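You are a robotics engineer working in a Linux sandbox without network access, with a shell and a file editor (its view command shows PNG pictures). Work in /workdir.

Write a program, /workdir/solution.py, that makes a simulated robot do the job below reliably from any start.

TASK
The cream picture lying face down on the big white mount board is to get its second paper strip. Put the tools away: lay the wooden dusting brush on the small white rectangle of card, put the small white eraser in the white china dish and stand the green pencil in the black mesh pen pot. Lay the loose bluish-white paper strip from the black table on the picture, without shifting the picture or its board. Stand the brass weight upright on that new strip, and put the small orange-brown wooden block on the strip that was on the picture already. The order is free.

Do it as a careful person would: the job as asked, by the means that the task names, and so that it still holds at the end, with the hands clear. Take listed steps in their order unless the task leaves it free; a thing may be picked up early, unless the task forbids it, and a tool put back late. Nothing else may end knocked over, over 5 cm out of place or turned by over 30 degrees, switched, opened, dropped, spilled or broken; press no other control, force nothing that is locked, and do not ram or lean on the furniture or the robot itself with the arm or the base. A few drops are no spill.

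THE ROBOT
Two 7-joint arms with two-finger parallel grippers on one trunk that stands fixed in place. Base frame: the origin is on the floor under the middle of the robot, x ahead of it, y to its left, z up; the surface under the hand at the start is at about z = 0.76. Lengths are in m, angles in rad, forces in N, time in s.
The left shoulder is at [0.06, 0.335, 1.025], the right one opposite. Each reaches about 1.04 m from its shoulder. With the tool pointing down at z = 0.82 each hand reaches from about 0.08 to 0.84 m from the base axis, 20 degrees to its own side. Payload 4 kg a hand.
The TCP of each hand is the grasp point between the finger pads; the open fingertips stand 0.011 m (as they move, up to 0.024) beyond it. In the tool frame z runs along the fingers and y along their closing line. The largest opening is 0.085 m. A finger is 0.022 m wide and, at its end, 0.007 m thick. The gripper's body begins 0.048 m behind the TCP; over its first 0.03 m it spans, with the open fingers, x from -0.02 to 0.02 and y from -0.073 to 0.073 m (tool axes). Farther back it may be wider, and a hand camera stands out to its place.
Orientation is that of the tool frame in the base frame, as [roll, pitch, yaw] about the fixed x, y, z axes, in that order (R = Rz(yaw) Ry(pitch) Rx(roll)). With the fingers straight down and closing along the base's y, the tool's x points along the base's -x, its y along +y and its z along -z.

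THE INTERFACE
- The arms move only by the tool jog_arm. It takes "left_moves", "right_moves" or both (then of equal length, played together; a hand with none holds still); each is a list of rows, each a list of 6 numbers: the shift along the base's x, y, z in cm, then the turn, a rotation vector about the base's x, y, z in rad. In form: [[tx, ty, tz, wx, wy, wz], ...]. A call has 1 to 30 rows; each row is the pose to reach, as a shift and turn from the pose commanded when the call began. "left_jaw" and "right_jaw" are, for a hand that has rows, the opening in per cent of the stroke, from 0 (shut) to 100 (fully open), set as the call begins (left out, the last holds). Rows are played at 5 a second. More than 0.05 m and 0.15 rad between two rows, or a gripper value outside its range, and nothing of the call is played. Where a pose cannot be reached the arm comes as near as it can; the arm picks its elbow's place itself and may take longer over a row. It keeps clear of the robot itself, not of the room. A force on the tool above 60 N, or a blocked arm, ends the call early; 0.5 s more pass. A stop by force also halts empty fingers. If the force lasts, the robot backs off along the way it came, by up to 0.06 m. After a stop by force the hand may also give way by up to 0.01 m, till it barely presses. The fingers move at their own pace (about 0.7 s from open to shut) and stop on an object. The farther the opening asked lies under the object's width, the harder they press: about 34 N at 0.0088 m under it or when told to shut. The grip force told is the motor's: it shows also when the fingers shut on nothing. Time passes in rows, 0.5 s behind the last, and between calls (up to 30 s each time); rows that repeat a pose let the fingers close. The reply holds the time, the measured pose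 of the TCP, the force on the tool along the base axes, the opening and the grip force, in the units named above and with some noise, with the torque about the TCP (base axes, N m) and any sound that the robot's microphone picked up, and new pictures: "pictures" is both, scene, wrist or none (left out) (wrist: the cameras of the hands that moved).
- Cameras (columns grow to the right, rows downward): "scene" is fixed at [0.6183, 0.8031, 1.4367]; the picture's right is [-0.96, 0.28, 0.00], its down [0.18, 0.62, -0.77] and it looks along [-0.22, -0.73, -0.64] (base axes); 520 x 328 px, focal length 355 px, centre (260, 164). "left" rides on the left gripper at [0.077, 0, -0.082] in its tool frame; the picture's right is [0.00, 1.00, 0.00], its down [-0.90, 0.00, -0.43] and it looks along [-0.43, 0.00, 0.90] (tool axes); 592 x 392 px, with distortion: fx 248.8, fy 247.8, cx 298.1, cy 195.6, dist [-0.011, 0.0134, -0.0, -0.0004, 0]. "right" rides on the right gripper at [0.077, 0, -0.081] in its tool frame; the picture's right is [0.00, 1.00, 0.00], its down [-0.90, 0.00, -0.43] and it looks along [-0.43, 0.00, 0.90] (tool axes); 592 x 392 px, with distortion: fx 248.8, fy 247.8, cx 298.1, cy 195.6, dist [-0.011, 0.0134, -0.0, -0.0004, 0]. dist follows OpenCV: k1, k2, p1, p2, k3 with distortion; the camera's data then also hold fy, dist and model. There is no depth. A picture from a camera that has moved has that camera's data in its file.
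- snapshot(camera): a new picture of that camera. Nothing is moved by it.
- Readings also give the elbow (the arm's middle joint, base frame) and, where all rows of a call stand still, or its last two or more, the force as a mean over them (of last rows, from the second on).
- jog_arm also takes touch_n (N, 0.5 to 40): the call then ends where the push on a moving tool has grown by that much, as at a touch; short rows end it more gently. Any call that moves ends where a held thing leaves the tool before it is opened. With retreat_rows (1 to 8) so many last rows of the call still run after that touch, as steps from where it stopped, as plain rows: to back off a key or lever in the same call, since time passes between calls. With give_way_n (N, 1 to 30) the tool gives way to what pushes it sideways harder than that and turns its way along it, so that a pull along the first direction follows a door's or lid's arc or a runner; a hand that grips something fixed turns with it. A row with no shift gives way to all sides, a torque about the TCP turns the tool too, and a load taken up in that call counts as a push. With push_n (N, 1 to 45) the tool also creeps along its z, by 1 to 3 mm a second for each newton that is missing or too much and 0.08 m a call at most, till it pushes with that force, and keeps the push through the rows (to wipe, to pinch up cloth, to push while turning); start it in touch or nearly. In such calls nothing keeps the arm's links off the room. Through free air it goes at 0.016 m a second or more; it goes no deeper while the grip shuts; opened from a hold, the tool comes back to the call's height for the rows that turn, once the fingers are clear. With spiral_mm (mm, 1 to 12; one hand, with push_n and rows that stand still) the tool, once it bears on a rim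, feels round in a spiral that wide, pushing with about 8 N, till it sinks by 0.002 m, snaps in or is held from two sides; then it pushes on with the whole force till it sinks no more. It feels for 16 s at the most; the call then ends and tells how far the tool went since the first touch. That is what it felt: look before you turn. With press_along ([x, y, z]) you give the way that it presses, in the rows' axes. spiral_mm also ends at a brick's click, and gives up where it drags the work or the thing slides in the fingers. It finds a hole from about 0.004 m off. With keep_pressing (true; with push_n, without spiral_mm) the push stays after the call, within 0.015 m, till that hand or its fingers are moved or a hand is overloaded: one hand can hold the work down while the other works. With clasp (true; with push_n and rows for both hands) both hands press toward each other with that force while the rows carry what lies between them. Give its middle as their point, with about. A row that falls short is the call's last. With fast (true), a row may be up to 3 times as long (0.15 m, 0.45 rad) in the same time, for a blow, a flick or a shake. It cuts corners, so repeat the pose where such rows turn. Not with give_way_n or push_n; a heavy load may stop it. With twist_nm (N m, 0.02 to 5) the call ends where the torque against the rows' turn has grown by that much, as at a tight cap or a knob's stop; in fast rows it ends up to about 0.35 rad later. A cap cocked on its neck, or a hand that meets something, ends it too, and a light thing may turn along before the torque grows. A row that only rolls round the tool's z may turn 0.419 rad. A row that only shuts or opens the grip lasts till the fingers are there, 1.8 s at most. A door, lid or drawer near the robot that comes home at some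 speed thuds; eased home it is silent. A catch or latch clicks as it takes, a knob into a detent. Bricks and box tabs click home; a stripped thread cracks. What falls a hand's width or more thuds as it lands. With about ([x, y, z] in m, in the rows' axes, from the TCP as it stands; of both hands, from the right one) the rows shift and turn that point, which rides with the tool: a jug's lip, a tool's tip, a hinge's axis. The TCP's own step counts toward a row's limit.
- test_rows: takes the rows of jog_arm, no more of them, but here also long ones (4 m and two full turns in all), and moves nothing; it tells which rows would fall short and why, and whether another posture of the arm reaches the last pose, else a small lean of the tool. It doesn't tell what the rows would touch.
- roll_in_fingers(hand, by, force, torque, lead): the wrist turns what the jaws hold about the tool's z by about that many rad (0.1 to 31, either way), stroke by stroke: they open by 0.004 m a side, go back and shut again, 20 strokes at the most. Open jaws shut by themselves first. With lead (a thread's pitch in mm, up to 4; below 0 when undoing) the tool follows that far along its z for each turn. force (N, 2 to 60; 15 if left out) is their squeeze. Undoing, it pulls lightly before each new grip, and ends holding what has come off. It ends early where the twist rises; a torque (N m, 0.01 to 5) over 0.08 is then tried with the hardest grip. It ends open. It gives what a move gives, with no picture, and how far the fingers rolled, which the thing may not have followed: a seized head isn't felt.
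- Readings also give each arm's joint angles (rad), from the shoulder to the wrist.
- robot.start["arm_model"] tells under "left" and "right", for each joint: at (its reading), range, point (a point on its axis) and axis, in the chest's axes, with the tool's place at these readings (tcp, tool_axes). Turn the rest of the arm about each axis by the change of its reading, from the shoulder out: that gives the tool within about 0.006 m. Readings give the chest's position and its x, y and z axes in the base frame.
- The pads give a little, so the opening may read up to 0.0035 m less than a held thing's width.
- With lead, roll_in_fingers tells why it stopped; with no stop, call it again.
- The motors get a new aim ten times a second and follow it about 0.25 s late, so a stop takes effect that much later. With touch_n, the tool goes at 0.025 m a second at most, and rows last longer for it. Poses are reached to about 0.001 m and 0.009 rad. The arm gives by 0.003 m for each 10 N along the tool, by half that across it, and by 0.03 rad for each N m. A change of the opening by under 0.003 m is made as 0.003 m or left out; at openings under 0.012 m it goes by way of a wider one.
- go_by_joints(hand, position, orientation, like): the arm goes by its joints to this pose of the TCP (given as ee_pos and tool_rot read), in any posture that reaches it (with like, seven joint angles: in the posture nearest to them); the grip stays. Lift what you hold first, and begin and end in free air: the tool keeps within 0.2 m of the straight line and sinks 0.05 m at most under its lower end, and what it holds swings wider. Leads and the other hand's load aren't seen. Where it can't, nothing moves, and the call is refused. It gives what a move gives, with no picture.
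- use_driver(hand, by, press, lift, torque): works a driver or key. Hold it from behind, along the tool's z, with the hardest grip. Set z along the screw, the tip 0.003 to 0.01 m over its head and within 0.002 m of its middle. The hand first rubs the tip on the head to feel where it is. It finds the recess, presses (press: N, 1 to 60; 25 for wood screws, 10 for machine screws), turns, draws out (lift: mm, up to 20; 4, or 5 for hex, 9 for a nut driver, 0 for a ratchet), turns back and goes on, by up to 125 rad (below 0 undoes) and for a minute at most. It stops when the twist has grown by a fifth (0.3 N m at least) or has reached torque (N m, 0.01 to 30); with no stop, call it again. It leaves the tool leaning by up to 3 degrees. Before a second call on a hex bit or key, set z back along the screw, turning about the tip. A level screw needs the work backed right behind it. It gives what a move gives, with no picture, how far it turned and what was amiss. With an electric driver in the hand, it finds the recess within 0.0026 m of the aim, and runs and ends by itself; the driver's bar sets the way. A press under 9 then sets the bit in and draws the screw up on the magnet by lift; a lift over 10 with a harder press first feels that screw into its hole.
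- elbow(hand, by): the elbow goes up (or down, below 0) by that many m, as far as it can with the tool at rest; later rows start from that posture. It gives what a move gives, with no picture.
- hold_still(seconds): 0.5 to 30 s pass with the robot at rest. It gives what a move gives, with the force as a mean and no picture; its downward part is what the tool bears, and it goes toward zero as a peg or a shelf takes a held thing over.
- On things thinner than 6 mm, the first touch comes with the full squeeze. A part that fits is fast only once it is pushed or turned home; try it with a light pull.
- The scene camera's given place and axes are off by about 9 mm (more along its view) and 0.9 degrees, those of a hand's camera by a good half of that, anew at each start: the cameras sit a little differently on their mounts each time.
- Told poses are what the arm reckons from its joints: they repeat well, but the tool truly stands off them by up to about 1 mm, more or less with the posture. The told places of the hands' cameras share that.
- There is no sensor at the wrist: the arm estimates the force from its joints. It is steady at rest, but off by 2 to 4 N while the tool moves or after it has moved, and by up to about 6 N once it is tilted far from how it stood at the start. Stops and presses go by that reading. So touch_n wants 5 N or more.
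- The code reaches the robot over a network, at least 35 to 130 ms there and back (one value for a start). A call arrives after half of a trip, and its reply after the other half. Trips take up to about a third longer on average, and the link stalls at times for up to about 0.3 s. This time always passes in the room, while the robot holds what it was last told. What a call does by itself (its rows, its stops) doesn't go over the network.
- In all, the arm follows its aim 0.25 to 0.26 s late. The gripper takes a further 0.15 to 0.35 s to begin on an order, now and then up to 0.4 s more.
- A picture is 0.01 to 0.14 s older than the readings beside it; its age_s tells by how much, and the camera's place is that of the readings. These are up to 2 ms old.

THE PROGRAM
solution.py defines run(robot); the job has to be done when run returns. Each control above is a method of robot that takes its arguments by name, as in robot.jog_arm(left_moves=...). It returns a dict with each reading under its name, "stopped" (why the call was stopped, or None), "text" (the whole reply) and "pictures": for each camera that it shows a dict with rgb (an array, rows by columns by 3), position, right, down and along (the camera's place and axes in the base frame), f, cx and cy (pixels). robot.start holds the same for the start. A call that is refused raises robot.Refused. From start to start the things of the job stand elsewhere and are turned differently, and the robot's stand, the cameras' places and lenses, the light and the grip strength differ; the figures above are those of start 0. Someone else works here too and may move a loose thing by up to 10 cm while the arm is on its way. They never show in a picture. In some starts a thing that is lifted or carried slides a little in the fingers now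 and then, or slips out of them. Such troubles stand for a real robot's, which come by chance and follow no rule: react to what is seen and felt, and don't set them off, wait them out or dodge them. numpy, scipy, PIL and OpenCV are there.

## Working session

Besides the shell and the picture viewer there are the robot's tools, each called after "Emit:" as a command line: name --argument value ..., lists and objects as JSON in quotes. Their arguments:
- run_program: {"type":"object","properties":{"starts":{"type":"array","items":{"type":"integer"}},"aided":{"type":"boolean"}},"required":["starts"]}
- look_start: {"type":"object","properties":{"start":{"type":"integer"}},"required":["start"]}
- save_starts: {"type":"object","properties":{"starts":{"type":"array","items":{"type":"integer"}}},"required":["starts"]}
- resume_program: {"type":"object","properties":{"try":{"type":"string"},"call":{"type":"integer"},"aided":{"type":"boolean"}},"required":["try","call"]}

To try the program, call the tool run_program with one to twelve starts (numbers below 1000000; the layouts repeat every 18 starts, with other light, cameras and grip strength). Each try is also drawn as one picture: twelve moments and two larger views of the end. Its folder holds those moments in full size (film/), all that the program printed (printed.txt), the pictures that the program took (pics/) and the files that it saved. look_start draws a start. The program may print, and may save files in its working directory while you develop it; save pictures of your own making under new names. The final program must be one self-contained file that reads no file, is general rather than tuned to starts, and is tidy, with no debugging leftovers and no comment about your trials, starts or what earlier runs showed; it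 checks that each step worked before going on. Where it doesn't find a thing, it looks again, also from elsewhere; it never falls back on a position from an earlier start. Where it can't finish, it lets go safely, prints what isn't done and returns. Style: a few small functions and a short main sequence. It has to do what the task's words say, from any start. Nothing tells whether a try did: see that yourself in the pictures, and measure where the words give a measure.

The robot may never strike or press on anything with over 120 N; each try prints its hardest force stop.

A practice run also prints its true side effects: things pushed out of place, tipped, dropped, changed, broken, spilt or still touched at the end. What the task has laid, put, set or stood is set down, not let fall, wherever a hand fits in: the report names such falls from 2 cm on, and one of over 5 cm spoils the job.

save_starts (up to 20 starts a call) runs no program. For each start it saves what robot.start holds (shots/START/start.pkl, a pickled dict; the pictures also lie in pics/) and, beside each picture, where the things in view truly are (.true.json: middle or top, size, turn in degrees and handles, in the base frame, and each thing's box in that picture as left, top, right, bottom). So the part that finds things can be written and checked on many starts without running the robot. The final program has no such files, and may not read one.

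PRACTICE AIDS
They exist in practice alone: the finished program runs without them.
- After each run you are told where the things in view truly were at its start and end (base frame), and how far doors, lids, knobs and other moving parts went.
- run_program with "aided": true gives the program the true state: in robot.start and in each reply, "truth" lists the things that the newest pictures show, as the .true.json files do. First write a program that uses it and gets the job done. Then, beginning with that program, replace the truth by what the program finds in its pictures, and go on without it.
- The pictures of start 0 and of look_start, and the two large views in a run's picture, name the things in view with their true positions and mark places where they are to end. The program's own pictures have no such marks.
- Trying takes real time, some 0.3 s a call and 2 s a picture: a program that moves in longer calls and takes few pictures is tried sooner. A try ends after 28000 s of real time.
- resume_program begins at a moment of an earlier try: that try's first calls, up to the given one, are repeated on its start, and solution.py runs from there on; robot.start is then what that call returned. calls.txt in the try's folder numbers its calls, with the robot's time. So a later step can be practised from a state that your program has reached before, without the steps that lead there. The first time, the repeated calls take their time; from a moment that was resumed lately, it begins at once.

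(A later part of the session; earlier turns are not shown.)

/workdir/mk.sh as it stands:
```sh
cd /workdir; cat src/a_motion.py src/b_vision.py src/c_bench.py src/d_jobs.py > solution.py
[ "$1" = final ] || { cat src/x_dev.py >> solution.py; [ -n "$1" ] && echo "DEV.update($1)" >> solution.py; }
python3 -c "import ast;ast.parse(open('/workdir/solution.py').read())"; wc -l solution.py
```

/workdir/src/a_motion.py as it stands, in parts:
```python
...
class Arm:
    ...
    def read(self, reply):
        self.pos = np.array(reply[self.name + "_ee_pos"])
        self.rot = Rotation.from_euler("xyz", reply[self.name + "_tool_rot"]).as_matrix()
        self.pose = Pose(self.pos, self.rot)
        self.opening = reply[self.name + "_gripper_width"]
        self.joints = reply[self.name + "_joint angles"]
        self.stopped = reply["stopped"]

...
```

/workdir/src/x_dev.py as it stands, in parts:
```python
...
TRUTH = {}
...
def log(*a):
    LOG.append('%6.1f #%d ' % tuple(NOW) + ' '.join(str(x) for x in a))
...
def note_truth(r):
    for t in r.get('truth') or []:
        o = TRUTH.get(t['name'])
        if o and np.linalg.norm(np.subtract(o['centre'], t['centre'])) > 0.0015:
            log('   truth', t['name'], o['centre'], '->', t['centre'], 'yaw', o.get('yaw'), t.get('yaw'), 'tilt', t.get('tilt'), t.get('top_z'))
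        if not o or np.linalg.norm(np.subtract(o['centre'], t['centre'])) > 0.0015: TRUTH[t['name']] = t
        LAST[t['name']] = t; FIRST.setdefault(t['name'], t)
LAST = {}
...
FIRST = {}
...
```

Emit:
run_program --starts '[69,70,71,72,73,74,75,76,77]'

```text
start 69: the program ran to its end; ended at 298 s after 147 calls; force stops 0; side effects: none; picture: runs/038_start69/film.png
truly, at the start (base frame, m): flat dusting brush middle [0.358, 0.32, 0.765], turned 0.0 degrees; mount board offcut middle [0.816, 0.329, 0.761], turned -74.0 degrees; eraser middle [0.425, 0.256, 0.767], turned 179.0 degrees; white china dish middle [0.48, -0.198, 0.781], turned 172.0 degrees; green pencil middle [0.728, 0.45, 0.764], turned 5.0 degrees; pen pot middle [0.835, 0.094, 0.809], turned 150.0 degrees; paper strip middle [0.38, -0.13, 0.76], its own corners [[0.352, 0.018, 0.76], [0.362, -0.279, 0.76], [0.408, -0.278, 0.761], [0.398, 0.019, 0.761]], 100% lying open; watercolour picture middle [0.425, 0.27, 0.761], its own corners [[0.337, 0.409, 0.762], [0.348, 0.126, 0.762], [0.512, 0.132, 0.762], [0.501, 0.415, 0.762]], 100% lying open; brass paper weight middle [0.586, 0.063, 0.782], turned 124.0 degrees; pine offcut middle [0.745, 0.176, 0.767], turned 75.0 degrees; picture's paper strip middle [0.482, 0.28, 0.762], its own corners [[0.453, 0.428, 0.763], [0.465, 0.131, 0.763], [0.512, 0.133, 0.762], [0.499, 0.43, 0.762]], 100% lying open; white mount board middle [0.426, 0.268, 0.761], turned -88.0 degrees; third length of tape middle [0.464, 0.592, 0.775], its own corners [[0.45, 0.601, 0.761], [0.48, 0.59, 0.761], [0.481, 0.591, 0.79], [0.45, 0.6, 0.79]], 18% lying open; near turn button middle [0.591, -0.233, 0.792], turned to 0.0 degrees (shut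 0.0, open 90.0); second length of tape middle [0.492, 0.604, 0.775], its own corners [[0.481, 0.59, 0.761], [0.495, 0.623, 0.761], [0.496, 0.619, 0.79], [0.482, 0.591, 0.79]], 19% lying open; opened tape roll middle [0.471, 0.614, 0.775], turned -90.0 degrees
truly, at the end (base frame, m): flat dusting brush middle [0.816, 0.329, 0.766], turned 16.0 degrees; mount board offcut middle [0.816, 0.329, 0.761], turned -74.0 degrees; eraser middle [0.479, -0.197, 0.771], turned 135.0 degrees; white china dish middle [0.48, -0.198, 0.781], turned 172.0 degrees; green pencil middle [0.841, 0.082, 0.833], turned 109.0 degrees; pen pot middle [0.835, 0.094, 0.809], turned 150.0 degrees; paper strip middle [0.413, 0.271, 0.761], its own corners [[0.38, 0.418, 0.762], [0.4, 0.122, 0.763], [0.446, 0.125, 0.763], [0.427, 0.421, 0.763]], 100% lying open; watercolour picture middle [0.425, 0.27, 0.761], its own corners [[0.337, 0.409, 0.762], [0.348, 0.126, 0.762], [0.512, 0.132, 0.762], [0.501, 0.415, 0.762]], 100% lying open; brass paper weight middle [0.416, 0.273, 0.783], turned 159.0 degrees; pine offcut middle [0.482, 0.28, 0.768], turned 92.0 degrees; picture's paper strip middle [0.482, 0.28, 0.762], its own corners [[0.453, 0.428, 0.763], [0.465, 0.131, 0.763], [0.511, 0.133, 0.762], [0.499, 0.43, 0.762]], 100% lying open; opened tape roll middle [0.471, 0.614, 0.775], turned -90.0 degrees; second length of tape middle [0.492, 0.604, 0.775], its own corners [[0.481, 0.59, 0.761], [0.495, 0.623, 0.761], [0.496, 0.619, 0.79], [0.482, 0.591, 0.79]], 19% lying open; bone folder middle [0.375, -0.65, 0.763], turned 78.0 degrees; aluminium ruler middle [0.622, 0.533, 0.764], turned -88.0 degrees; brown backing board middle [0.65, -0.655, 0.761], turned 1.0 degrees
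truly, parts that move: near turn button turns from 0 (shut) to 90 (open) degrees: 0 at the start, 0 to 0 on the way, 0 at the end; left turn button turns from 0 (shut) to 90 (open) degrees: 0 at the start, 0 to 0 on the way, 0 at the end; far turn button turns from 0 (shut) to 90 (open) degrees: 0 at the start, 0 to 0 on the way, 0 at the end
All done.

start 70: the program ran to its end; ended at 318 s after 159 calls; force stops 0; side effects: none; picture: runs/038_start70/film.png
truly, at the start (base frame, m): flat dusting brush middle [0.408, 0.27, 0.765], turned 0.0 degrees; mount board offcut middle [0.892, 0.322, 0.761], turned 52.0 degrees; eraser middle [0.432, 0.107, 0.767], turned -3.0 degrees; white china dish middle [0.478, -0.421, 0.781], turned 134.0 degrees; green pencil middle [0.806, 0.2, 0.764], turned -166.0 degrees; pen pot middle [0.841, 0.081, 0.809], turned 53.0 degrees; paper strip middle [0.43, -0.18, 0.76], its own corners [[0.402, -0.032, 0.76], [0.412, -0.329, 0.76], [0.458, -0.328, 0.761], [0.448, -0.031, 0.761]], 100% lying open; watercolour picture middle [0.475, 0.22, 0.761], its own corners [[0.387, 0.359, 0.762], [0.398, 0.076, 0.763], [0.562, 0.082, 0.762], [0.551, 0.365, 0.762]], 100% lying open; brass paper weight middle [0.737, 0.113, 0.782], turned -69.0 degrees; pine offcut middle [0.674, 0.311, 0.767], turned -130.0 degrees; picture's paper strip middle [0.532, 0.23, 0.762], its own corners [[0.503, 0.378, 0.763], [0.515, 0.081, 0.763], [0.562, 0.083, 0.762], [0.549, 0.38, 0.762]], 100% lying open; white mount board middle [0.476, 0.218, 0.761], turned -88.0 degrees; near turn button middle [0.64, -0.283, 0.792], turned to 0.0 degrees (shut 0.0, open 90.0); left turn button middle [0.753, -0.081, 0.792], turned to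 0.0 degrees (shut 0.0, open 90.0)
truly, at the end (base frame, m): flat dusting brush middle [0.891, 0.324, 0.766], turned -37.0 degrees; mount board offcut middle [0.892, 0.322, 0.761], turned 52.0 degrees; eraser middle [0.481, -0.42, 0.771], turned -15.0 degrees; white china dish middle [0.478, -0.421, 0.781], turned 134.0 degrees; green pencil middle [0.847, 0.066, 0.836], turned -73.0 degrees; pen pot middle [0.841, 0.081, 0.809], turned 53.0 degrees; paper strip middle [0.462, 0.223, 0.761], its own corners [[0.432, 0.37, 0.762], [0.445, 0.073, 0.763], [0.491, 0.075, 0.763], [0.479, 0.372, 0.763]], 100% lying open; watercolour picture middle [0.476, 0.221, 0.761], its own corners [[0.391, 0.36, 0.762], [0.397, 0.078, 0.762], [0.561, 0.081, 0.762], [0.555, 0.364, 0.762]], 100% lying open; brass paper weight middle [0.463, 0.225, 0.783], turned -90.0 degrees; pine offcut middle [0.532, 0.234, 0.768], turned 92.0 degrees; picture's paper strip middle [0.533, 0.231, 0.762], its own corners [[0.506, 0.379, 0.763], [0.515, 0.082, 0.763], [0.561, 0.083, 0.762], [0.552, 0.38, 0.762]], 100% lying open; opened tape roll middle [0.521, 0.564, 0.775], turned -90.0 degrees; second length of tape middle [0.542, 0.554, 0.775], its own corners [[0.531, 0.54, 0.761], [0.545, 0.573, 0.761], [0.546, 0.569, 0.79], [0.532, 0.541, 0.79]], 19% lying open; bone folder middle [0.425, -0.7, 0.763], turned 78.0 degrees; aluminium ruler middle [0.672, 0.483, 0.764], turned -88.0 degrees; brown backing board middle [0.7, -0.705, 0.761], turned 1.0 degrees
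truly, parts that move: near turn button turns from 0 (shut) to 90 (open) degrees: 0 at the start, 0 to 0 on the way, 0 at the end; left turn button turns from 0 (shut) to 90 (open) degrees: 0 at the start, 0 to 0 on the way, 0 at the end; far turn button turns from 0 (shut) to 90 (open) degrees: 0 at the start, 0 to 0 on the way, 0 at the end
Setback: the weight is not where it was.
Still to do: stand the weight on the second strip.
All done.

start 71: the program ran to its end; ended at 292 s after 148 calls; force stops 0; side effects: none; picture: runs/038_start71/film.png
truly, at the start (base frame, m): flat dusting brush middle [0.458, 0.37, 0.765], turned 0.0 degrees; mount board offcut middle [0.901, 0.322, 0.761], turned 115.0 degrees; eraser middle [0.484, 0.299, 0.767], turned -143.0 degrees; white china dish middle [0.594, -0.251, 0.781], turned -165.0 degrees; green pencil middle [0.687, 0.413, 0.764], turned 78.0 degrees; pen pot middle [0.769, 0.118, 0.809], turned 60.0 degrees; paper strip middle [0.48, -0.08, 0.76], its own corners [[0.452, 0.068, 0.76], [0.462, -0.229, 0.76], [0.508, -0.228, 0.761], [0.498, 0.069, 0.761]], 100% lying open; watercolour picture middle [0.525, 0.32, 0.761], its own corners [[0.437, 0.459, 0.762], [0.448, 0.176, 0.762], [0.612, 0.182, 0.762], [0.601, 0.465, 0.762]], 100% lying open; brass paper weight middle [0.638, -0.014, 0.782], turned 7.0 degrees; pine offcut middle [0.554, 0.08, 0.767], turned 132.0 degrees; picture's paper strip middle [0.582, 0.33, 0.762], its own corners [[0.553, 0.478, 0.763], [0.565, 0.181, 0.763], [0.612, 0.183, 0.762], [0.599, 0.48, 0.762]], 100% lying open; white mount board middle [0.526, 0.318, 0.761], turned -88.0 degrees
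truly, at the end (base frame, m): flat dusting brush middle [0.901, 0.323, 0.766], turned 24.0 degrees; mount board offcut middle [0.901, 0.322, 0.761], turned 115.0 degrees; eraser middle [0.594, -0.25, 0.771], turned -165.0 degrees; white china dish middle [0.594, -0.251, 0.781], turned -165.0 degrees; green pencil middle [0.781, 0.107, 0.836], turned -45.0 degrees; pen pot middle [0.769, 0.118, 0.809], turned 60.0 degrees; paper strip middle [0.513, 0.323, 0.761], its own corners [[0.478, 0.469, 0.762], [0.502, 0.173, 0.763], [0.548, 0.177, 0.763], [0.524, 0.473, 0.763]], 100% lying open; watercolour picture middle [0.525, 0.32, 0.761], its own corners [[0.437, 0.458, 0.762], [0.449, 0.175, 0.762], [0.613, 0.182, 0.762], [0.601, 0.465, 0.762]], 100% lying open; brass paper weight middle [0.514, 0.324, 0.783], turned 13.0 degrees; pine offcut middle [0.582, 0.328, 0.768], turned 92.0 degrees; picture's paper strip middle [0.582, 0.33, 0.762], its own corners [[0.552, 0.477, 0.763], [0.566, 0.181, 0.763], [0.612, 0.183, 0.762], [0.598, 0.48, 0.762]], 100% lying open; bone folder middle [0.475, -0.6, 0.763], turned 78.0 degrees; fourth length of tape middle [0.549, 0.668, 0.775], its own corners [[0.556, 0.684, 0.761], [0.549, 0.652, 0.761], [0.55, 0.651, 0.79], [0.557, 0.684, 0.79]], 19% lying open; opened tape roll middle [0.571, 0.664, 0.775], turned -90.0 degrees; second length of tape middle [0.592, 0.654, 0.775], its own corners [[0.581, 0.64, 0.761], [0.595, 0.673, 0.761], [0.596, 0.669, 0.79], [0.582, 0.641, 0.79]], 19% lying open; white mount board middle [0.526, 0.318, 0.761], turned -88.0 degrees
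truly, parts that move: near turn button turns from 0 (shut) to 90 (open) degrees: 0 at the start, 0 to 0 on the way, 0 at the end; left turn button turns from 0 (shut) to 90 (open) degrees: 0 at the start, 0 to 0 on the way, 0 at the end
All done.

start 72: the program ran to its end; ended at 302 s after 148 calls; force stops 0; side effects: none; picture: runs/038_start72/film.png
truly, at the start (base frame, m): flat dusting brush middle [0.308, 0.27, 0.765], turned 0.0 degrees; mount board offcut middle [0.755, 0.253, 0.761], turned 163.0 degrees; eraser middle [0.357, 0.175, 0.767], turned -4.0 degrees; white china dish middle [0.441, -0.295, 0.781], turned -168.0 degrees; green pencil middle [0.613, 0.406, 0.764], turned -11.0 degrees; pen pot middle [0.686, 0.048, 0.809], turned 148.0 degrees; paper strip middle [0.33, -0.18, 0.76], its own corners [[0.302, -0.032, 0.76], [0.312, -0.329, 0.76], [0.358, -0.328, 0.761], [0.348, -0.031, 0.761]], 100% lying open; watercolour picture middle [0.375, 0.22, 0.761], its own corners [[0.287, 0.359, 0.762], [0.298, 0.076, 0.762], [0.462, 0.082, 0.762], [0.451, 0.365, 0.762]], 100% lying open; brass paper weight middle [0.583, 0.036, 0.782], turned -160.0 degrees; pine offcut middle [0.645, -0.033, 0.767], turned -1.0 degrees; picture's paper strip middle [0.432, 0.23, 0.762], its own corners [[0.403, 0.378, 0.763], [0.415, 0.081, 0.763], [0.462, 0.083, 0.762], [0.449, 0.38, 0.762]], 100% lying open; left turn button middle [0.653, -0.081, 0.792], turned to 0.0 degrees (shut 0.0, open 90.0); white mount board middle [0.376, 0.218, 0.761], turned -88.0 degrees; near turn button middle [0.54, -0.283, 0.792], turned to 0.0 degrees (shut 0.0, open 90.0); filler sheet middle [0.665, -0.271, 0.785], its own corners [[0.57,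 -0.116, 0.785], [0.57, -0.426, 0.785], [0.76, -0.426, 0.785], [0.76, -0.116, 0.785]], 100% lying open; white window mat middle [0.665, -0.271, 0.784], turned -90.0 degrees
truly, at the end (base frame, m): flat dusting brush middle [0.754, 0.252, 0.766], turned 73.0 degrees; mount board offcut middle [0.755, 0.253, 0.761], turned 163.0 degrees; eraser middle [0.443, -0.294, 0.771], turned 0.0 degrees; white china dish middle [0.441, -0.295, 0.781], turned -168.0 degrees; green pencil middle [0.694, 0.034, 0.835], turned -60.0 degrees; pen pot middle [0.686, 0.048, 0.809], turned 148.0 degrees; paper strip middle [0.362, 0.223, 0.761], its own corners [[0.332, 0.37, 0.762], [0.345, 0.073, 0.763], [0.392, 0.075, 0.763], [0.378, 0.372, 0.763]], 100% lying open; watercolour picture middle [0.375, 0.22, 0.761], its own corners [[0.287, 0.359, 0.762], [0.298, 0.076, 0.762], [0.462, 0.082, 0.762], [0.451, 0.365, 0.762]], 100% lying open; brass paper weight middle [0.361, 0.221, 0.783], turned 8.0 degrees; pine offcut middle [0.431, 0.228, 0.768], turned -88.0 degrees; picture's paper strip middle [0.432, 0.23, 0.762], its own corners [[0.403, 0.378, 0.763], [0.415, 0.081, 0.763], [0.462, 0.083, 0.762], [0.449, 0.38, 0.762]], 100% lying open; opened tape roll middle [0.421, 0.564, 0.775], turned -90.0 degrees; second length of tape middle [0.442, 0.554, 0.775], its own corners [[0.431, 0.54, 0.761], [0.445, 0.573, 0.761], [0.446, 0.569, 0.79], [0.432, 0.541, 0.79]], 19% lying open; bone folder middle [0.325, -0.7, 0.763], turned 78.0 degrees; aluminium ruler middle [0.572, 0.483, 0.764], turned -88.0 degrees; brown backing board middle [0.6, -0.705, 0.761], turned 1.0 degrees
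truly, parts that move: left turn button turns from 0 (shut) to 90 (open) degrees: 0 at the start, 0 to 0 on the way, 0 at the end; near turn button turns from 0 (shut) to 90 (open) degrees: 0 at the start, 0 to 0 on the way, 0 at the end; right turn button turns from 0 (shut) to 90 (open) degrees: 0 at the start, 0 to 0 on the way, 0 at the end; far turn button turns from 0 (shut) to 90 (open) degrees: 0 at the start, 0 to 0 on the way, 0 at the end
All done.

start 73: the program ran to its end; ended at 303 s after 147 calls; force stops 0; side effects: none; picture: runs/038_start73/film.png
truly, at the start (base frame, m): flat dusting brush middle [0.358, 0.32, 0.765], turned 0.0 degrees; mount board offcut middle [0.716, 0.282, 0.761], turned -5.0 degrees; eraser middle [0.397, 0.191, 0.767], turned -162.0 degrees; white china dish middle [0.495, -0.179, 0.781], turned -16.0 degrees; green pencil middle [0.573, 0.353, 0.764], turned -80.0 degrees; pen pot middle [0.775, 0.096, 0.809], turned 51.0 degrees; paper strip middle [0.38, -0.13, 0.76], its own corners [[0.352, 0.018, 0.76], [0.362, -0.279, 0.76], [0.408, -0.278, 0.761], [0.398, 0.019, 0.761]], 100% lying open; watercolour picture middle [0.425, 0.27, 0.761], its own corners [[0.337, 0.409, 0.762], [0.348, 0.126, 0.762], [0.512, 0.132, 0.762], [0.501, 0.415, 0.762]], 100% lying open; brass paper weight middle [0.473, -0.016, 0.782], turned 175.0 degrees; pine offcut middle [0.639, 0.03, 0.767], turned -127.0 degrees; picture's paper strip middle [0.482, 0.28, 0.762], its own corners [[0.453, 0.428, 0.763], [0.465, 0.131, 0.763], [0.512, 0.133, 0.762], [0.499, 0.43, 0.762]], 100% lying open; near turn button middle [0.591, -0.233, 0.792], turned to 0.0 degrees (shut 0.0, open 90.0); white mount board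 middle [0.426, 0.268, 0.761], turned -88.0 degrees; third length of tape middle [0.464, 0.592, 0.775], its own corners [[0.45, 0.601, 0.761], [0.48, 0.59, 0.761], [0.481, 0.591, 0.79], [0.45, 0.6, 0.79]], 18% lying open; second length of tape middle [0.492, 0.604, 0.775], its own corners [[0.481, 0.59, 0.761], [0.495, 0.623, 0.761], [0.496, 0.619, 0.79], [0.482, 0.591, 0.79]], 19% lying open; left turn button middle [0.703, -0.031, 0.792], turned to 0.0 degrees (shut 0.0, open 90.0)
truly, at the end (base frame, m): flat dusting brush middle [0.717, 0.281, 0.766], turned -95.0 degrees; mount board offcut middle [0.716, 0.282, 0.761], turned -5.0 degrees; eraser middle [0.495, -0.178, 0.771], turned -180.0 degrees; white china dish middle [0.495, -0.179, 0.781], turned -16.0 degrees; green pencil middle [0.787, 0.09, 0.833], turned 142.0 degrees; pen pot middle [0.775, 0.096, 0.809], turned 51.0 degrees; paper strip middle [0.409, 0.268, 0.762], its own corners [[0.381, 0.415, 0.762], [0.391, 0.118, 0.763], [0.437, 0.12, 0.763], [0.427, 0.416, 0.762]], 100% lying open; watercolour picture middle [0.425, 0.27, 0.761], its own corners [[0.337, 0.409, 0.762], [0.348, 0.126, 0.762], [0.512, 0.132, 0.762], [0.501, 0.415, 0.762]], 100% lying open; brass paper weight middle [0.412, 0.266, 0.783], turned -137.0 degrees; pine offcut middle [0.482, 0.278, 0.768], turned -88.0 degrees; picture's paper strip middle [0.482, 0.28, 0.762], its own corners [[0.453, 0.428, 0.763], [0.465, 0.131, 0.763], [0.512, 0.133, 0.762], [0.499, 0.43, 0.762]], 100% lying open; opened tape roll middle [0.471, 0.614, 0.775], turned -90.0 degrees; bone folder middle [0.375, -0.65, 0.763], turned 78.0 degrees; aluminium ruler middle [0.622, 0.533, 0.764], turned -88.0 degrees; brown backing board middle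 [0.65, -0.655, 0.761], turned 1.0 degrees; white mount board middle [0.426, 0.268, 0.761], turned -88.0 degrees
truly, parts that move: near turn button turns from 0 (shut) to 90 (open) degrees: 0 at the start, 0 to 0 on the way, 0 at the end; left turn button turns from 0 (shut) to 90 (open) degrees: 0 at the start, 0 to 0 on the way, 0 at the end; right turn button turns from 0 (shut) to 90 (open) degrees: 0 at the start, 0 to 0 on the way, 0 at the end; far turn button turns from 0 (shut) to 90 (open) degrees: 0 at the start, 0 to 0 on the way, 0 at the end
All done.

start 74: the program ran to its end; ended at 319 s after 166 calls; force stops 0; side effects: none; picture: runs/038_start74/film.png
truly, at the start (base frame, m): flat dusting brush middle [0.358, 0.37, 0.765], turned 0.0 degrees; mount board offcut middle [0.739, 0.444, 0.761], turned 45.0 degrees; eraser middle [0.373, 0.242, 0.767], turned 78.0 degrees; white china dish middle [0.505, -0.14, 0.781], turned -90.0 degrees; green pencil middle [0.621, 0.26, 0.764], turned 71.0 degrees; pen pot middle [0.788, 0.201, 0.809], turned -114.0 degrees; paper strip middle [0.38, -0.08, 0.76], its own corners [[0.352, 0.068, 0.76], [0.362, -0.229, 0.76], [0.408, -0.228, 0.761], [0.398, 0.069, 0.761]], 100% lying open; watercolour picture middle [0.425, 0.32, 0.761], its own corners [[0.337, 0.459, 0.762], [0.348, 0.176, 0.763], [0.512, 0.182, 0.762], [0.501, 0.465, 0.762]], 100% lying open; brass paper weight middle [0.586, 0.082, 0.782], turned -68.0 degrees; pine offcut middle [0.752, 0.306, 0.767], turned 36.0 degrees; picture's paper strip middle [0.482, 0.33, 0.762], its own corners [[0.453, 0.478, 0.763], [0.465, 0.181, 0.763], [0.512, 0.183, 0.762], [0.499, 0.48, 0.762]], 100% lying open; white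 mount board middle [0.426, 0.318, 0.761], turned -88.0 degrees; third length of tape middle [0.464, 0.642, 0.775], its own corners [[0.45, 0.651, 0.761], [0.48, 0.64, 0.761], [0.481, 0.641, 0.79], [0.45, 0.65, 0.79]], 18% lying open; second length of tape middle [0.492, 0.654, 0.775], its own corners [[0.481, 0.64, 0.761], [0.495, 0.673, 0.761], [0.496, 0.669, 0.79], [0.482, 0.641, 0.79]], 19% lying open; opened tape roll middle [0.471, 0.664, 0.775], turned -90.0 degrees; fourth length of tape middle [0.449, 0.668, 0.775], its own corners [[0.456, 0.684, 0.761], [0.449, 0.652, 0.761], [0.45, 0.651, 0.79], [0.457, 0.684, 0.79]], 19% lying open
truly, at the end (base frame, m): flat dusting brush middle [0.739, 0.443, 0.766], turned -45.0 degrees; mount board offcut middle [0.739, 0.444, 0.761], turned 45.0 degrees; eraser middle [0.505, -0.139, 0.771], turned -180.0 degrees; white china dish middle [0.505, -0.14, 0.781], turned -90.0 degrees; green pencil middle [0.803, 0.196, 0.836], turned -24.0 degrees; pen pot middle [0.788, 0.201, 0.809], turned -114.0 degrees; paper strip middle [0.412, 0.327, 0.761], its own corners [[0.377, 0.473, 0.762], [0.4, 0.177, 0.762], [0.446, 0.181, 0.763], [0.423, 0.477, 0.763]], 100% lying open; watercolour picture middle [0.425, 0.32, 0.761], its own corners [[0.337, 0.459, 0.762], [0.348, 0.176, 0.762], [0.512, 0.182, 0.762], [0.501, 0.465, 0.762]], 100% lying open; brass paper weight middle [0.412, 0.328, 0.783], turned -4.0 degrees; pine offcut middle [0.48, 0.36, 0.768], turned 93.0 degrees; picture's paper strip middle [0.482, 0.33, 0.762], its own corners [[0.453, 0.478, 0.763], [0.465, 0.181, 0.763], [0.512, 0.183, 0.762], [0.499, 0.48, 0.763]], 100% lying open; bone folder middle [0.375, -0.6, 0.763], turned 78.0 degrees; opened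 tape roll middle [0.471, 0.664, 0.775], turned -90.0 degrees; second length of tape middle [0.492, 0.654, 0.775], its own corners [[0.481, 0.64, 0.761], [0.495, 0.673, 0.761], [0.496, 0.669, 0.79], [0.482, 0.641, 0.79]], 19% lying open; aluminium ruler middle [0.622, 0.583, 0.764], turned -88.0 degrees; brown backing board middle [0.65, -0.605, 0.761], turned 1.0 degrees
truly, parts that move: near turn button turns from 0 (shut) to 90 (open) degrees: 0 at the start, 0 to 0 on the way, 0 at the end; left turn button turns from 0 (shut) to 90 (open) degrees: 0 at the start, 0 to 0 on the way, 0 at the end; far turn button turns from 0 (shut) to 90 (open) degrees: 0 at the start, 0 to 0 on the way, 0 at the end
All done.

start 75: the program ran to its end; ended at 287 s after 146 calls; force stops 0; side effects: none; picture: runs/038_start75/film.png
truly, at the start (base frame, m): flat dusting brush middle [0.408, 0.27, 0.765], turned 0.0 degrees; mount board offcut middle [0.771, 0.345, 0.761], turned 5.0 degrees; eraser middle [0.431, 0.185, 0.767], turned 133.0 degrees; white china dish middle [0.53, -0.291, 0.781], turned -1.0 degrees; green pencil middle [0.739, 0.112, 0.764], turned 86.0 degrees; pen pot middle [0.857, 0.113, 0.809], turned 160.0 degrees; paper strip middle [0.43, -0.18, 0.76], its own corners [[0.402, -0.032, 0.76], [0.412, -0.329, 0.76], [0.458, -0.328, 0.761], [0.448, -0.031, 0.761]], 100% lying open; watercolour picture middle [0.475, 0.22, 0.761], its own corners [[0.387, 0.359, 0.762], [0.398, 0.076, 0.762], [0.562, 0.082, 0.762], [0.551, 0.365, 0.762]], 100% lying open; brass paper weight middle [0.535, -0.02, 0.782], turned -54.0 degrees; pine offcut middle [0.667, 0.217, 0.767], turned -117.0 degrees; picture's paper strip middle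 [0.532, 0.23, 0.762], its own corners [[0.503, 0.378, 0.763], [0.515, 0.081, 0.763], [0.561, 0.083, 0.762], [0.549, 0.38, 0.762]], 100% lying open; white mount board middle [0.476, 0.218, 0.761], turned -88.0 degrees; near turn button middle [0.64, -0.283, 0.792], turned to 0.0 degrees (shut 0.0, open 90.0)
truly, at the end (base frame, m): flat dusting brush middle [0.772, 0.347, 0.766], turned -85.0 degrees; mount board offcut middle [0.771, 0.345, 0.761], turned 5.0 degrees; eraser middle [0.535, -0.289, 0.771], turned 0.0 degrees; white china dish middle [0.53, -0.291, 0.781], turned -1.0 degrees; green pencil middle [0.865, 0.102, 0.833], turned 130.0 degrees; pen pot middle [0.857, 0.113, 0.809], turned 160.0 degrees; paper strip middle [0.46, 0.226, 0.761], its own corners [[0.429, 0.373, 0.762], [0.444, 0.077, 0.762], [0.491, 0.079, 0.763], [0.475, 0.376, 0.763]], 100% lying open; watercolour picture middle [0.475, 0.22, 0.761], its own corners [[0.387, 0.359, 0.762], [0.398, 0.076, 0.762], [0.562, 0.082, 0.762], [0.551, 0.365, 0.762]], 100% lying open; brass paper weight middle [0.46, 0.227, 0.783], turned -6.0 degrees; pine offcut middle [0.532, 0.233, 0.768], turned 92.0 degrees; picture's paper strip middle [0.532, 0.23, 0.762], its own corners [[0.503, 0.378, 0.763], [0.515, 0.081, 0.763], [0.562, 0.083, 0.762], [0.549, 0.38, 0.762]], 100% lying open; third length of tape middle [0.514, 0.542, 0.775], its own corners [[0.5, 0.551, 0.761], [0.53, 0.54, 0.761], [0.531, 0.541, 0.79], [0.5, 0.55, 0.79]], 18% lying open; opened tape roll middle [0.521, 0.564, 0.775], turned -90.0 degrees; bone folder middle [0.425, -0.7, 0.763], turned 78.0 degrees; second length of tape middle [0.542, 0.554, 0.775], its own corners [[0.531, 0.54, 0.761], [0.545, 0.573, 0.761],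 [0.546, 0.569, 0.79], [0.532, 0.541, 0.79]], 19% lying open; aluminium ruler middle [0.672, 0.483, 0.764], turned -88.0 degrees
truly, parts that move: near turn button turns from 0 (shut) to 90 (open) degrees: 0 at the start, 0 to 0 on the way, 0 at the end; left turn button turns from 0 (shut) to 90 (open) degrees: 0 at the start, 0 to 0 on the way, 0 at the end; far turn button turns from 0 (shut) to 90 (open) degrees: 0 at the start, 0 to 0 on the way, 0 at the end
All done.

start 76: the program ran to its end; ended at 383 s after 198 calls; force stops 0; side effects: none; picture: runs/038_start76/film.png
truly, at the start (base frame, m): flat dusting brush middle [0.308, 0.27, 0.765], turned 0.0 degrees; mount board offcut middle [0.775, 0.299, 0.761], turned 149.0 degrees; eraser middle [0.328, 0.205, 0.767], turned 57.0 degrees; white china dish middle [0.4, -0.419, 0.781], turned 97.0 degrees; green pencil middle [0.572, 0.24, 0.764], turned 108.0 degrees; pen pot middle [0.711, 0.067, 0.809], turned -81.0 degrees; paper strip middle [0.33, -0.18, 0.76], its own corners [[0.302, -0.032, 0.76], [0.312, -0.329, 0.76], [0.358, -0.328, 0.761], [0.348, -0.031, 0.761]], 100% lying open; watercolour picture middle [0.375, 0.22, 0.761], its own corners [[0.287, 0.359, 0.762], [0.298, 0.076, 0.762], [0.462, 0.082, 0.762], [0.451, 0.365, 0.762]], 100% lying open; brass paper weight middle [0.432, -0.129, 0.782], turned 2.0 degrees; pine offcut middle [0.594, -0.012, 0.767], turned -87.0 degrees; picture's paper strip middle [0.432, 0.23, 0.762], its own corners [[0.403, 0.378, 0.763], [0.415, 0.081, 0.763], [0.462, 0.083, 0.762], [0.449, 0.38, 0.762]], 100% lying open; near turn button middle [0.54, -0.283, 0.792], turned to 0.0 degrees (shut 0.0, open 90.0); left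 turn button middle [0.653, -0.081, 0.792], turned to 0.0 degrees (shut 0.0, open 90.0); white mount board middle [0.376, 0.218, 0.761], turned -88.0 degrees; filler sheet middle [0.665, -0.271, 0.785], its own corners [[0.57, -0.116, 0.785], [0.57, -0.426, 0.785], [0.76, -0.426, 0.785], [0.76, -0.116, 0.785]], 100% lying open; white window mat middle [0.665, -0.271, 0.784], turned -90.0 degrees
truly, at the end (base frame, m): flat dusting brush middle [0.776, 0.299, 0.766], turned 58.0 degrees; mount board offcut middle [0.775, 0.299, 0.761], turned 149.0 degrees; eraser middle [0.404, -0.421, 0.771], turned -15.0 degrees; white china dish middle [0.4, -0.419, 0.781], turned 97.0 degrees; green pencil middle [0.704, 0.052, 0.836], turned -106.0 degrees; pen pot middle [0.711, 0.067, 0.809], turned -81.0 degrees; paper strip middle [0.359, 0.223, 0.761], its own corners [[0.331, 0.37, 0.762], [0.341, 0.073, 0.763], [0.388, 0.075, 0.763], [0.378, 0.372, 0.762]], 100% lying open; watercolour picture middle [0.375, 0.22, 0.761], its own corners [[0.287, 0.359, 0.762], [0.298, 0.076, 0.762], [0.462, 0.082, 0.762], [0.451, 0.365, 0.762]], 100% lying open; brass paper weight middle [0.361, 0.222, 0.783], turned 4.0 degrees; pine offcut middle [0.431, 0.229, 0.768], turned -88.0 degrees; picture's paper strip middle [0.432, 0.23, 0.762], its own corners [[0.403, 0.378, 0.763], [0.414, 0.081, 0.763], [0.461, 0.083, 0.762], [0.45, 0.379, 0.762]], 100% lying open; opened tape roll middle [0.421, 0.564, 0.775], turned -90.0 degrees; second length of tape middle [0.442, 0.554, 0.775], its own corners [[0.431, 0.54, 0.761], [0.445, 0.573, 0.761], [0.446, 0.569, 0.79], [0.432, 0.541, 0.79]], 19% lying open; bone folder middle [0.325, -0.7, 0.763], turned 78.0 degrees; aluminium ruler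 middle [0.572, 0.483, 0.764], turned -88.0 degrees; brown backing board middle [0.6, -0.705, 0.761], turned 1.0 degrees
truly, parts that move: near turn button turns from 0 (shut) to 90 (open) degrees: 0 at the start, 0 to 0 on the way, 0 at the end; left turn button turns from 0 (shut) to 90 (open) degrees: 0 at the start, 0 to 0 on the way, 0 at the end; right turn button turns from 0 (shut) to 90 (open) degrees: 0 at the start, 0 to 0 on the way, 0 at the end; far turn button turns from 0 (shut) to 90 (open) degrees: 0 at the start, 0 to 0 on the way, 0 at the end
Setback: the brush did not get to the card.
Still to do: lay the brush on the card.
Still to do: lay the second strip on the picture.
Setback: the weight is not where it was.
Still to do: stand the weight on the second strip.
All done.

start 77: the program ran to its end; ended at 340 s after 166 calls; force stops 0; side effects: none; picture: runs/038_start77/film.png
truly, at the start (base frame, m): flat dusting brush middle [0.358, 0.32, 0.765], turned 0.0 degrees; mount board offcut middle [0.835, 0.363, 0.761], turned 174.0 degrees; eraser middle [0.382, 0.189, 0.767], turned 80.0 degrees; white china dish middle [0.491, -0.23, 0.781], turned 79.0 degrees; green pencil middle [0.646, 0.337, 0.764], turned 71.0 degrees; pen pot middle [0.755, 0.217, 0.809], turned -142.0 degrees; paper strip middle [0.38, -0.13, 0.76], its own corners [[0.352, 0.018, 0.76], [0.362, -0.279, 0.76], [0.408, -0.278, 0.761], [0.398, 0.019, 0.761]], 100% lying open; watercolour picture middle [0.425, 0.27, 0.761], its own corners [[0.337, 0.409, 0.762], [0.348, 0.126, 0.762], [0.512, 0.132, 0.762], [0.501, 0.415, 0.762]], 100% lying open; brass paper weight middle [0.536, -0.082, 0.782], turned -98.0 degrees; pine offcut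 middle [0.627, 0.11, 0.767], turned -2.0 degrees; picture's paper strip middle [0.482, 0.28, 0.762], its own corners [[0.453, 0.428, 0.763], [0.465, 0.131, 0.763], [0.512, 0.133, 0.762], [0.499, 0.43, 0.762]], 100% lying open; white mount board middle [0.426, 0.268, 0.761], turned -88.0 degrees; near turn button middle [0.591, -0.233, 0.792], turned to 0.0 degrees (shut 0.0, open 90.0); left turn button middle [0.703, -0.031, 0.792], turned to 0.0 degrees (shut 0.0, open 90.0); third length of tape middle [0.464, 0.592, 0.775], its own corners [[0.45, 0.601, 0.761], [0.48, 0.59, 0.761], [0.481, 0.591, 0.79], [0.45, 0.6, 0.79]], 18% lying open
truly, at the end (base frame, m): flat dusting brush middle [0.834, 0.364, 0.766], turned -96.0 degrees; mount board offcut middle [0.835, 0.363, 0.761], turned 174.0 degrees; eraser middle [0.497, -0.23, 0.771], turned 15.0 degrees; white china dish middle [0.491, -0.23, 0.781], turned 79.0 degrees; green pencil middle [0.77, 0.212, 0.836], turned -13.0 degrees; pen pot middle [0.755, 0.217, 0.809], turned -142.0 degrees; paper strip middle [0.41, 0.272, 0.761], its own corners [[0.379, 0.419, 0.762], [0.395, 0.123, 0.763], [0.441, 0.125, 0.763], [0.425, 0.422, 0.762]], 100% lying open; watercolour picture middle [0.425, 0.27, 0.761], its own corners [[0.337, 0.409, 0.762], [0.348, 0.126, 0.762], [0.512, 0.132, 0.762], [0.501, 0.415, 0.762]], 100% lying open; brass paper weight middle [0.413, 0.273, 0.783], turned -107.0 degrees; pine offcut middle [0.481, 0.278, 0.768], turned -87.0 degrees; picture's paper strip middle [0.482, 0.28, 0.762], its own corners [[0.453, 0.428, 0.763], [0.465, 0.131, 0.763], [0.512, 0.133, 0.762], [0.499, 0.43, 0.762]], 100% lying open; opened tape roll middle [0.471, 0.614, 0.775], turned -90.0 degrees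; second length of tape middle [0.492, 0.604, 0.775], its own corners [[0.481, 0.59, 0.761], [0.495, 0.623, 0.761], [0.496, 0.619, 0.79], [0.482, 0.591, 0.79]], 19% lying open; bone folder middle [0.375, -0.65, 0.763], turned 78.0 degrees; aluminium ruler middle [0.622, 0.533, 0.764], turned -88.0 degrees; brown backing board middle [0.65, -0.655, 0.761], turned 1.0 degrees
truly, parts that move: near turn button turns from 0 (shut) to 90 (open) degrees: 0 at the start, 0 to 0 on the way, 0 at the end; left turn button turns from 0 (shut) to 90 (open) degrees: 0 at the start, 0 to 0 on the way, 0 at the end; right turn button turns from 0 (shut) to 90 (open) degrees: 0 at the start, 0 to 0 on the way, 0 at the end; far turn button turns from 0 (shut) to 90 (open) degrees: 0 at the start, 0 to 0 on the way, 0 at the end
Setback: the weight did not get to the second strip.
Still to do: stand the weight on the second strip.
All done.
```

```bash
cd /workdir; python3 - <<'E'
s=open('src/x_dev.py').read()
s=s.replace("""        o = TRUTH.get(t['name'])
""","""        o = TRUTH.get(t['name'])
        if t['name'] == 'watercolour picture' and t['name'] in LAST and np.abs(np.subtract(t['own_corners'], LAST[t['name']]['own_corners'])[:, :2]).max() > 0.0005: log('   PICTURE', np.round(np.subtract(t['own_corners'], FIRST[t['name']]['own_corners'])[:, :2] * 1e3).astype(int).tolist())
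""")
open('src/x_dev.py','w').write(s)
E
bash mk.sh
```

```text
1143 solution.py
```

Emit:
run_program --starts '[70,74]' --aided true

```text
start 70: the program ran to its end; ended at 289 s after 144 calls; force stops 0; side effects: none; picture: runs/039_start70/film.png
truly, at the start (base frame, m): flat dusting brush middle [0.408, 0.27, 0.765], turned 0.0 degrees; mount board offcut middle [0.892, 0.322, 0.761], turned 52.0 degrees; eraser middle [0.432, 0.107, 0.767], turned -3.0 degrees; white china dish middle [0.478, -0.421, 0.781], turned 134.0 degrees; green pencil middle [0.806, 0.2, 0.764], turned -166.0 degrees; pen pot middle [0.841, 0.081, 0.809], turned 53.0 degrees; paper strip middle [0.43, -0.18, 0.76], its own corners [[0.402, -0.032, 0.76], [0.412, -0.329, 0.76], [0.458, -0.328, 0.761], [0.448, -0.031, 0.761]], 100% lying open; watercolour picture middle [0.475, 0.22, 0.761], its own corners [[0.387, 0.359, 0.762], [0.398, 0.076, 0.763], [0.562, 0.082, 0.762], [0.551, 0.365, 0.762]], 100% lying open; brass paper weight middle [0.737, 0.113, 0.782], turned -69.0 degrees; pine offcut middle [0.674, 0.311, 0.767], turned -130.0 degrees; picture's paper strip middle [0.532, 0.23, 0.762], its own corners [[0.503, 0.378, 0.763], [0.515, 0.081, 0.763], [0.562, 0.083, 0.762], [0.549, 0.38, 0.762]], 100% lying open; white mount board middle [0.476, 0.218, 0.761], turned -88.0 degrees; near turn button middle [0.64, -0.283, 0.792], turned to 0.0 degrees (shut 0.0, open 90.0); left turn button middle [0.753, -0.081, 0.792], turned to 0.0 degrees (shut 0.0, open 90.0)
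truly, at the end (base frame, m): flat dusting brush middle [0.891, 0.321, 0.766], turned -38.0 degrees; mount board offcut middle [0.892, 0.322, 0.761], turned 52.0 degrees; eraser middle [0.48, -0.421, 0.771], turned -15.0 degrees; white china dish middle [0.478, -0.421, 0.781], turned 134.0 degrees; green pencil middle [0.847, 0.066, 0.836], turned -76.0 degrees; pen pot middle [0.841, 0.081, 0.809], turned 53.0 degrees; paper strip middle [0.451, 0.147, 0.761], its own corners [[0.428, 0.296, 0.761], [0.428, -0.001, 0.76], [0.474, -0.001, 0.761], [0.475, 0.296, 0.761]], 100% lying open; watercolour picture middle [0.475, 0.219, 0.761], its own corners [[0.39, 0.359, 0.762], [0.397, 0.076, 0.763], [0.561, 0.08, 0.762], [0.554, 0.363, 0.762]], 100% lying open; brass paper weight middle [0.451, 0.146, 0.783], turned 169.0 degrees; pine offcut middle [0.532, 0.234, 0.768], turned 92.0 degrees; picture's paper strip middle [0.533, 0.23, 0.762], its own corners [[0.505, 0.377, 0.763], [0.514, 0.081, 0.763], [0.561, 0.082, 0.762], [0.551, 0.379, 0.762]], 100% lying open; opened tape roll middle [0.521, 0.564, 0.775], turned -90.0 degrees; bone folder middle [0.425, -0.7, 0.763], turned 78.0 degrees; second length of tape middle [0.542, 0.554, 0.775], its own corners [[0.531, 0.54, 0.761], [0.545, 0.573, 0.761], [0.546, 0.569, 0.79], [0.532, 0.541, 0.79]], 19% lying open; aluminium ruler middle [0.672, 0.483, 0.764], turned -88.0 degrees; brown backing board middle [0.7, -0.705, 0.761], turned 1.0 degrees
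truly, parts that move: near turn button turns from 0 (shut) to 90 (open) degrees: 0 at the start, 0 to 0 on the way, 0 at the end; left turn button turns from 0 (shut) to 90 (open) degrees: 0 at the start, 0 to 0 on the way, 0 at the end; far turn button turns from 0 (shut) to 90 (open) degrees: 0 at the start, 0 to 0 on the way, 0 at the end
289 All done.
289 END picture 3 board 0 old 2 strip top 3

start 74: the program ran to its end; ended at 317 s after 167 calls; force stops 0; side effects: none; picture: runs/039_start74/film.png
truly, at the start (base frame, m): flat dusting brush middle [0.358, 0.37, 0.765], turned 0.0 degrees; mount board offcut middle [0.739, 0.444, 0.761], turned 45.0 degrees; eraser middle [0.373, 0.242, 0.767], turned 78.0 degrees; white china dish middle [0.505, -0.14, 0.781], turned -90.0 degrees; green pencil middle [0.621, 0.26, 0.764], turned 71.0 degrees; pen pot middle [0.788, 0.201, 0.809], turned -114.0 degrees; paper strip middle [0.38, -0.08, 0.76], its own corners [[0.352, 0.068, 0.76], [0.362, -0.229, 0.76], [0.408, -0.228, 0.761], [0.398, 0.069, 0.761]], 100% lying open; watercolour picture middle [0.425, 0.32, 0.761], its own corners [[0.337, 0.459, 0.762], [0.348, 0.176, 0.763], [0.512, 0.182, 0.762], [0.501, 0.465, 0.762]], 100% lying open; brass paper weight middle [0.586, 0.082, 0.782], turned -68.0 degrees; pine offcut middle [0.752, 0.306, 0.767], turned 36.0 degrees; picture's paper strip middle [0.482, 0.33, 0.762], its own corners [[0.453, 0.478, 0.763], [0.465, 0.181, 0.763], [0.512, 0.183, 0.762], [0.499, 0.48, 0.762]], 100% lying open; white mount board middle [0.426, 0.318, 0.761], turned -88.0 degrees; third length of tape middle [0.464, 0.642, 0.775], its own corners [[0.45, 0.651, 0.761], [0.48, 0.64, 0.761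], [0.481, 0.641, 0.79], [0.45, 0.65, 0.79]], 18% lying open; second length of tape middle [0.492, 0.654, 0.775], its own corners [[0.481, 0.64, 0.761], [0.495, 0.673, 0.761], [0.496, 0.669, 0.79], [0.482, 0.641, 0.79]], 19% lying open; opened tape roll middle [0.471, 0.664, 0.775], turned -90.0 degrees; fourth length of tape middle [0.449, 0.668, 0.775], its own corners [[0.456, 0.684, 0.761], [0.449, 0.652, 0.761], [0.45, 0.651, 0.79], [0.457, 0.684, 0.79]], 19% lying open
truly, at the end (base frame, m): flat dusting brush middle [0.74, 0.443, 0.766], turned -45.0 degrees; mount board offcut middle [0.739, 0.444, 0.761], turned 45.0 degrees; eraser middle [0.505, -0.139, 0.771], turned -180.0 degrees; white china dish middle [0.505, -0.14, 0.781], turned -90.0 degrees; green pencil middle [0.803, 0.195, 0.836], turned -25.0 degrees; pen pot middle [0.788, 0.201, 0.809], turned -114.0 degrees; paper strip middle [0.411, 0.323, 0.761], its own corners [[0.38, 0.47, 0.762], [0.395, 0.173, 0.763], [0.442, 0.176, 0.763], [0.426, 0.472, 0.763]], 100% lying open; watercolour picture middle [0.425, 0.32, 0.761], its own corners [[0.337, 0.459, 0.762], [0.348, 0.176, 0.762], [0.512, 0.182, 0.762], [0.501, 0.465, 0.762]], 100% lying open; brass paper weight middle [0.411, 0.323, 0.783], turned -6.0 degrees; pine offcut middle [0.481, 0.358, 0.768], turned 92.0 degrees; picture's paper strip middle [0.482, 0.33, 0.762], its own corners [[0.453, 0.478, 0.763], [0.465, 0.181, 0.763], [0.512, 0.183, 0.762], [0.499, 0.48, 0.763]], 100% lying open; bone folder middle [0.375, -0.6, 0.763], turned 78.0 degrees; opened tape roll middle [0.471, 0.664, 0.775], turned -90.0 degrees; second length of tape middle [0.492, 0.654, 0.775], its own corners [[0.481, 0.64, 0.761], [0.495, 0.673,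 0.761], [0.496, 0.669, 0.79], [0.482, 0.641, 0.79]], 19% lying open; aluminium ruler middle [0.622, 0.583, 0.764], turned -88.0 degrees; brown backing board middle [0.65, -0.605, 0.761], turned 1.0 degrees
truly, parts that move: near turn button turns from 0 (shut) to 90 (open) degrees: 0 at the start, 0 to 0 on the way, 0 at the end; left turn button turns from 0 (shut) to 90 (open) degrees: 0 at the start, 0 to 0 on the way, 0 at the end; far turn button turns from 0 (shut) to 90 (open) degrees: 0 at the start, 0 to 0 on the way, 0 at the end
317 All done.
317 END picture 1 board 0 old 1 strip top 3
```

```bash
cd /workdir; f=runs/039_start70/log.txt; clean(){ sed 's/ q \[[^]]*\]//; s/yaw None None tilt None//; s/truth paper strip/T/' | cut -c1-165; }; grep -n -B7 "PICTURE" $f | grep -v "go_by\|locate" | clean | head -50; echo ======; awk '/push_n/{f=1} f' $f | grep -v go_by | clean | sed -n '8,24p'
```

```text
50-  94.3 #37 jog_arm r 5 {'right_jaw': 58.8} [0.429, 0.1038, 0.8496] w0.0504 F [3, 1, 2] 
52-  96.0 #39 jog_arm r 2 {'right_jaw': 43.5} [0.4302, 0.1085, 0.8393] w0.0372 F [1, 1, 0] 
53-  98.6 #40 jog_arm r 10 {'touch_n': 8} [0.4304, 0.1083, 0.7892] w0.0372 F [2, 2, 0] 
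54- 100.0 #41 jog_arm r 1 {'right_jaw': 0.0} [0.4305, 0.1083, 0.7893] w0.0159 F [2, 2, 1] 
55: 100.0 #41    PICTURE [[3, 1], [0, 1], [-1, -1], [3, -1]]
56- 106.7 #42 jog_arm r 30 {} [0.4802, -0.4177, 0.84] w0.0159 F [1, 1, 0] 
57- 106.7 #42    truth eraser [0.432, 0.107, 0.767] -> [0.481, -0.418, 0.817] yaw -3.0 -15.0 tilt 1 None
58: 106.7 #42    PICTURE [[3, 0], [-1, 0], [-1, -2], [3, -2]]
======
 170.8 #83 jog_arm l 5 {'push_n': 7, 'left_jaw': 61.8} [0.4272, -0.0704, 0.7828] w0.0528 F [1, 0, 5] 
 170.8 #83    T [0.43, -0.169, 0.764] -> [0.43, -0.171, 0.765]  0.788
 172.2 #84 jog_arm l 4 {} [0.4267, -0.07, 0.7929] w0.0525 F [1, -1, 0] 
 172.2 #84    T [0.43, -0.171, 0.765] -> [0.43, -0.168, 0.768]  0.798
 178.7 #85 jog_arm l 30 {} [0.4521, 0.2805, 0.8015] w0.0525 F [1, 0, 0] stopped in row 30 (left hand): the held thing left the tool; the commanded pose is now the
 178.7 #85    T [0.43, -0.168, 0.768] -> [0.451, 0.147, 0.762]  0.763
 180.1 #86 jog_arm l 1 {'left_jaw': 100.0} [0.4522, 0.2808, 0.8015] w0.0852 F [1, 0, 0] 
 181.7 #87 jog_arm l 5 {} [0.4519, 0.2799, 0.8422] w0.0852 F [1, -1, -1] 
 183.1 #88 jog_arm l 3 {} [0.4519, 0.2808, 0.9419] w0.0852 F [1, -2, -1] 
 184.6 #90   locate loose strip None [0.4319, -0.1779] yaw 92 err -19.1 -324.9
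 184.6 #90   locate second strip moved 0.0299 score 0.85 [0.4509, 0.1479] yaw 90 err -0.1 0.9
 184.6 #90   locate board moved 0.0029 score 0.68 [0.475, 0.2203] yaw 92 err -1.0 2.3
 184.6 #90 PLAN weight left cost 0.90 Hold(along=0, width=0.05, tips=0.004, cost=0.0) pitch -0.13 tilt 0.00
 193.8 #92   locate weight moved 0.0011 score 0.75 [0.7363, 0.113] yaw 0 err -0.7 0.0
 195.6 #93 jog_arm l 5 {'left_jaw': 82.4} [0.7354, 0.1141, 0.8465] w0.0705 F [0, -1, 1] 
 195.6 #94   locate weight moved 0.0010 score 0.68 [0.7368, 0.1121] yaw 0 err -0.2 -0.9
 196.5 #95 jog_arm l 1 {'left_jaw': 82.4} [0.7347, 0.1139, 0.8368] w0.0705 F [1, -1, 0] 
```

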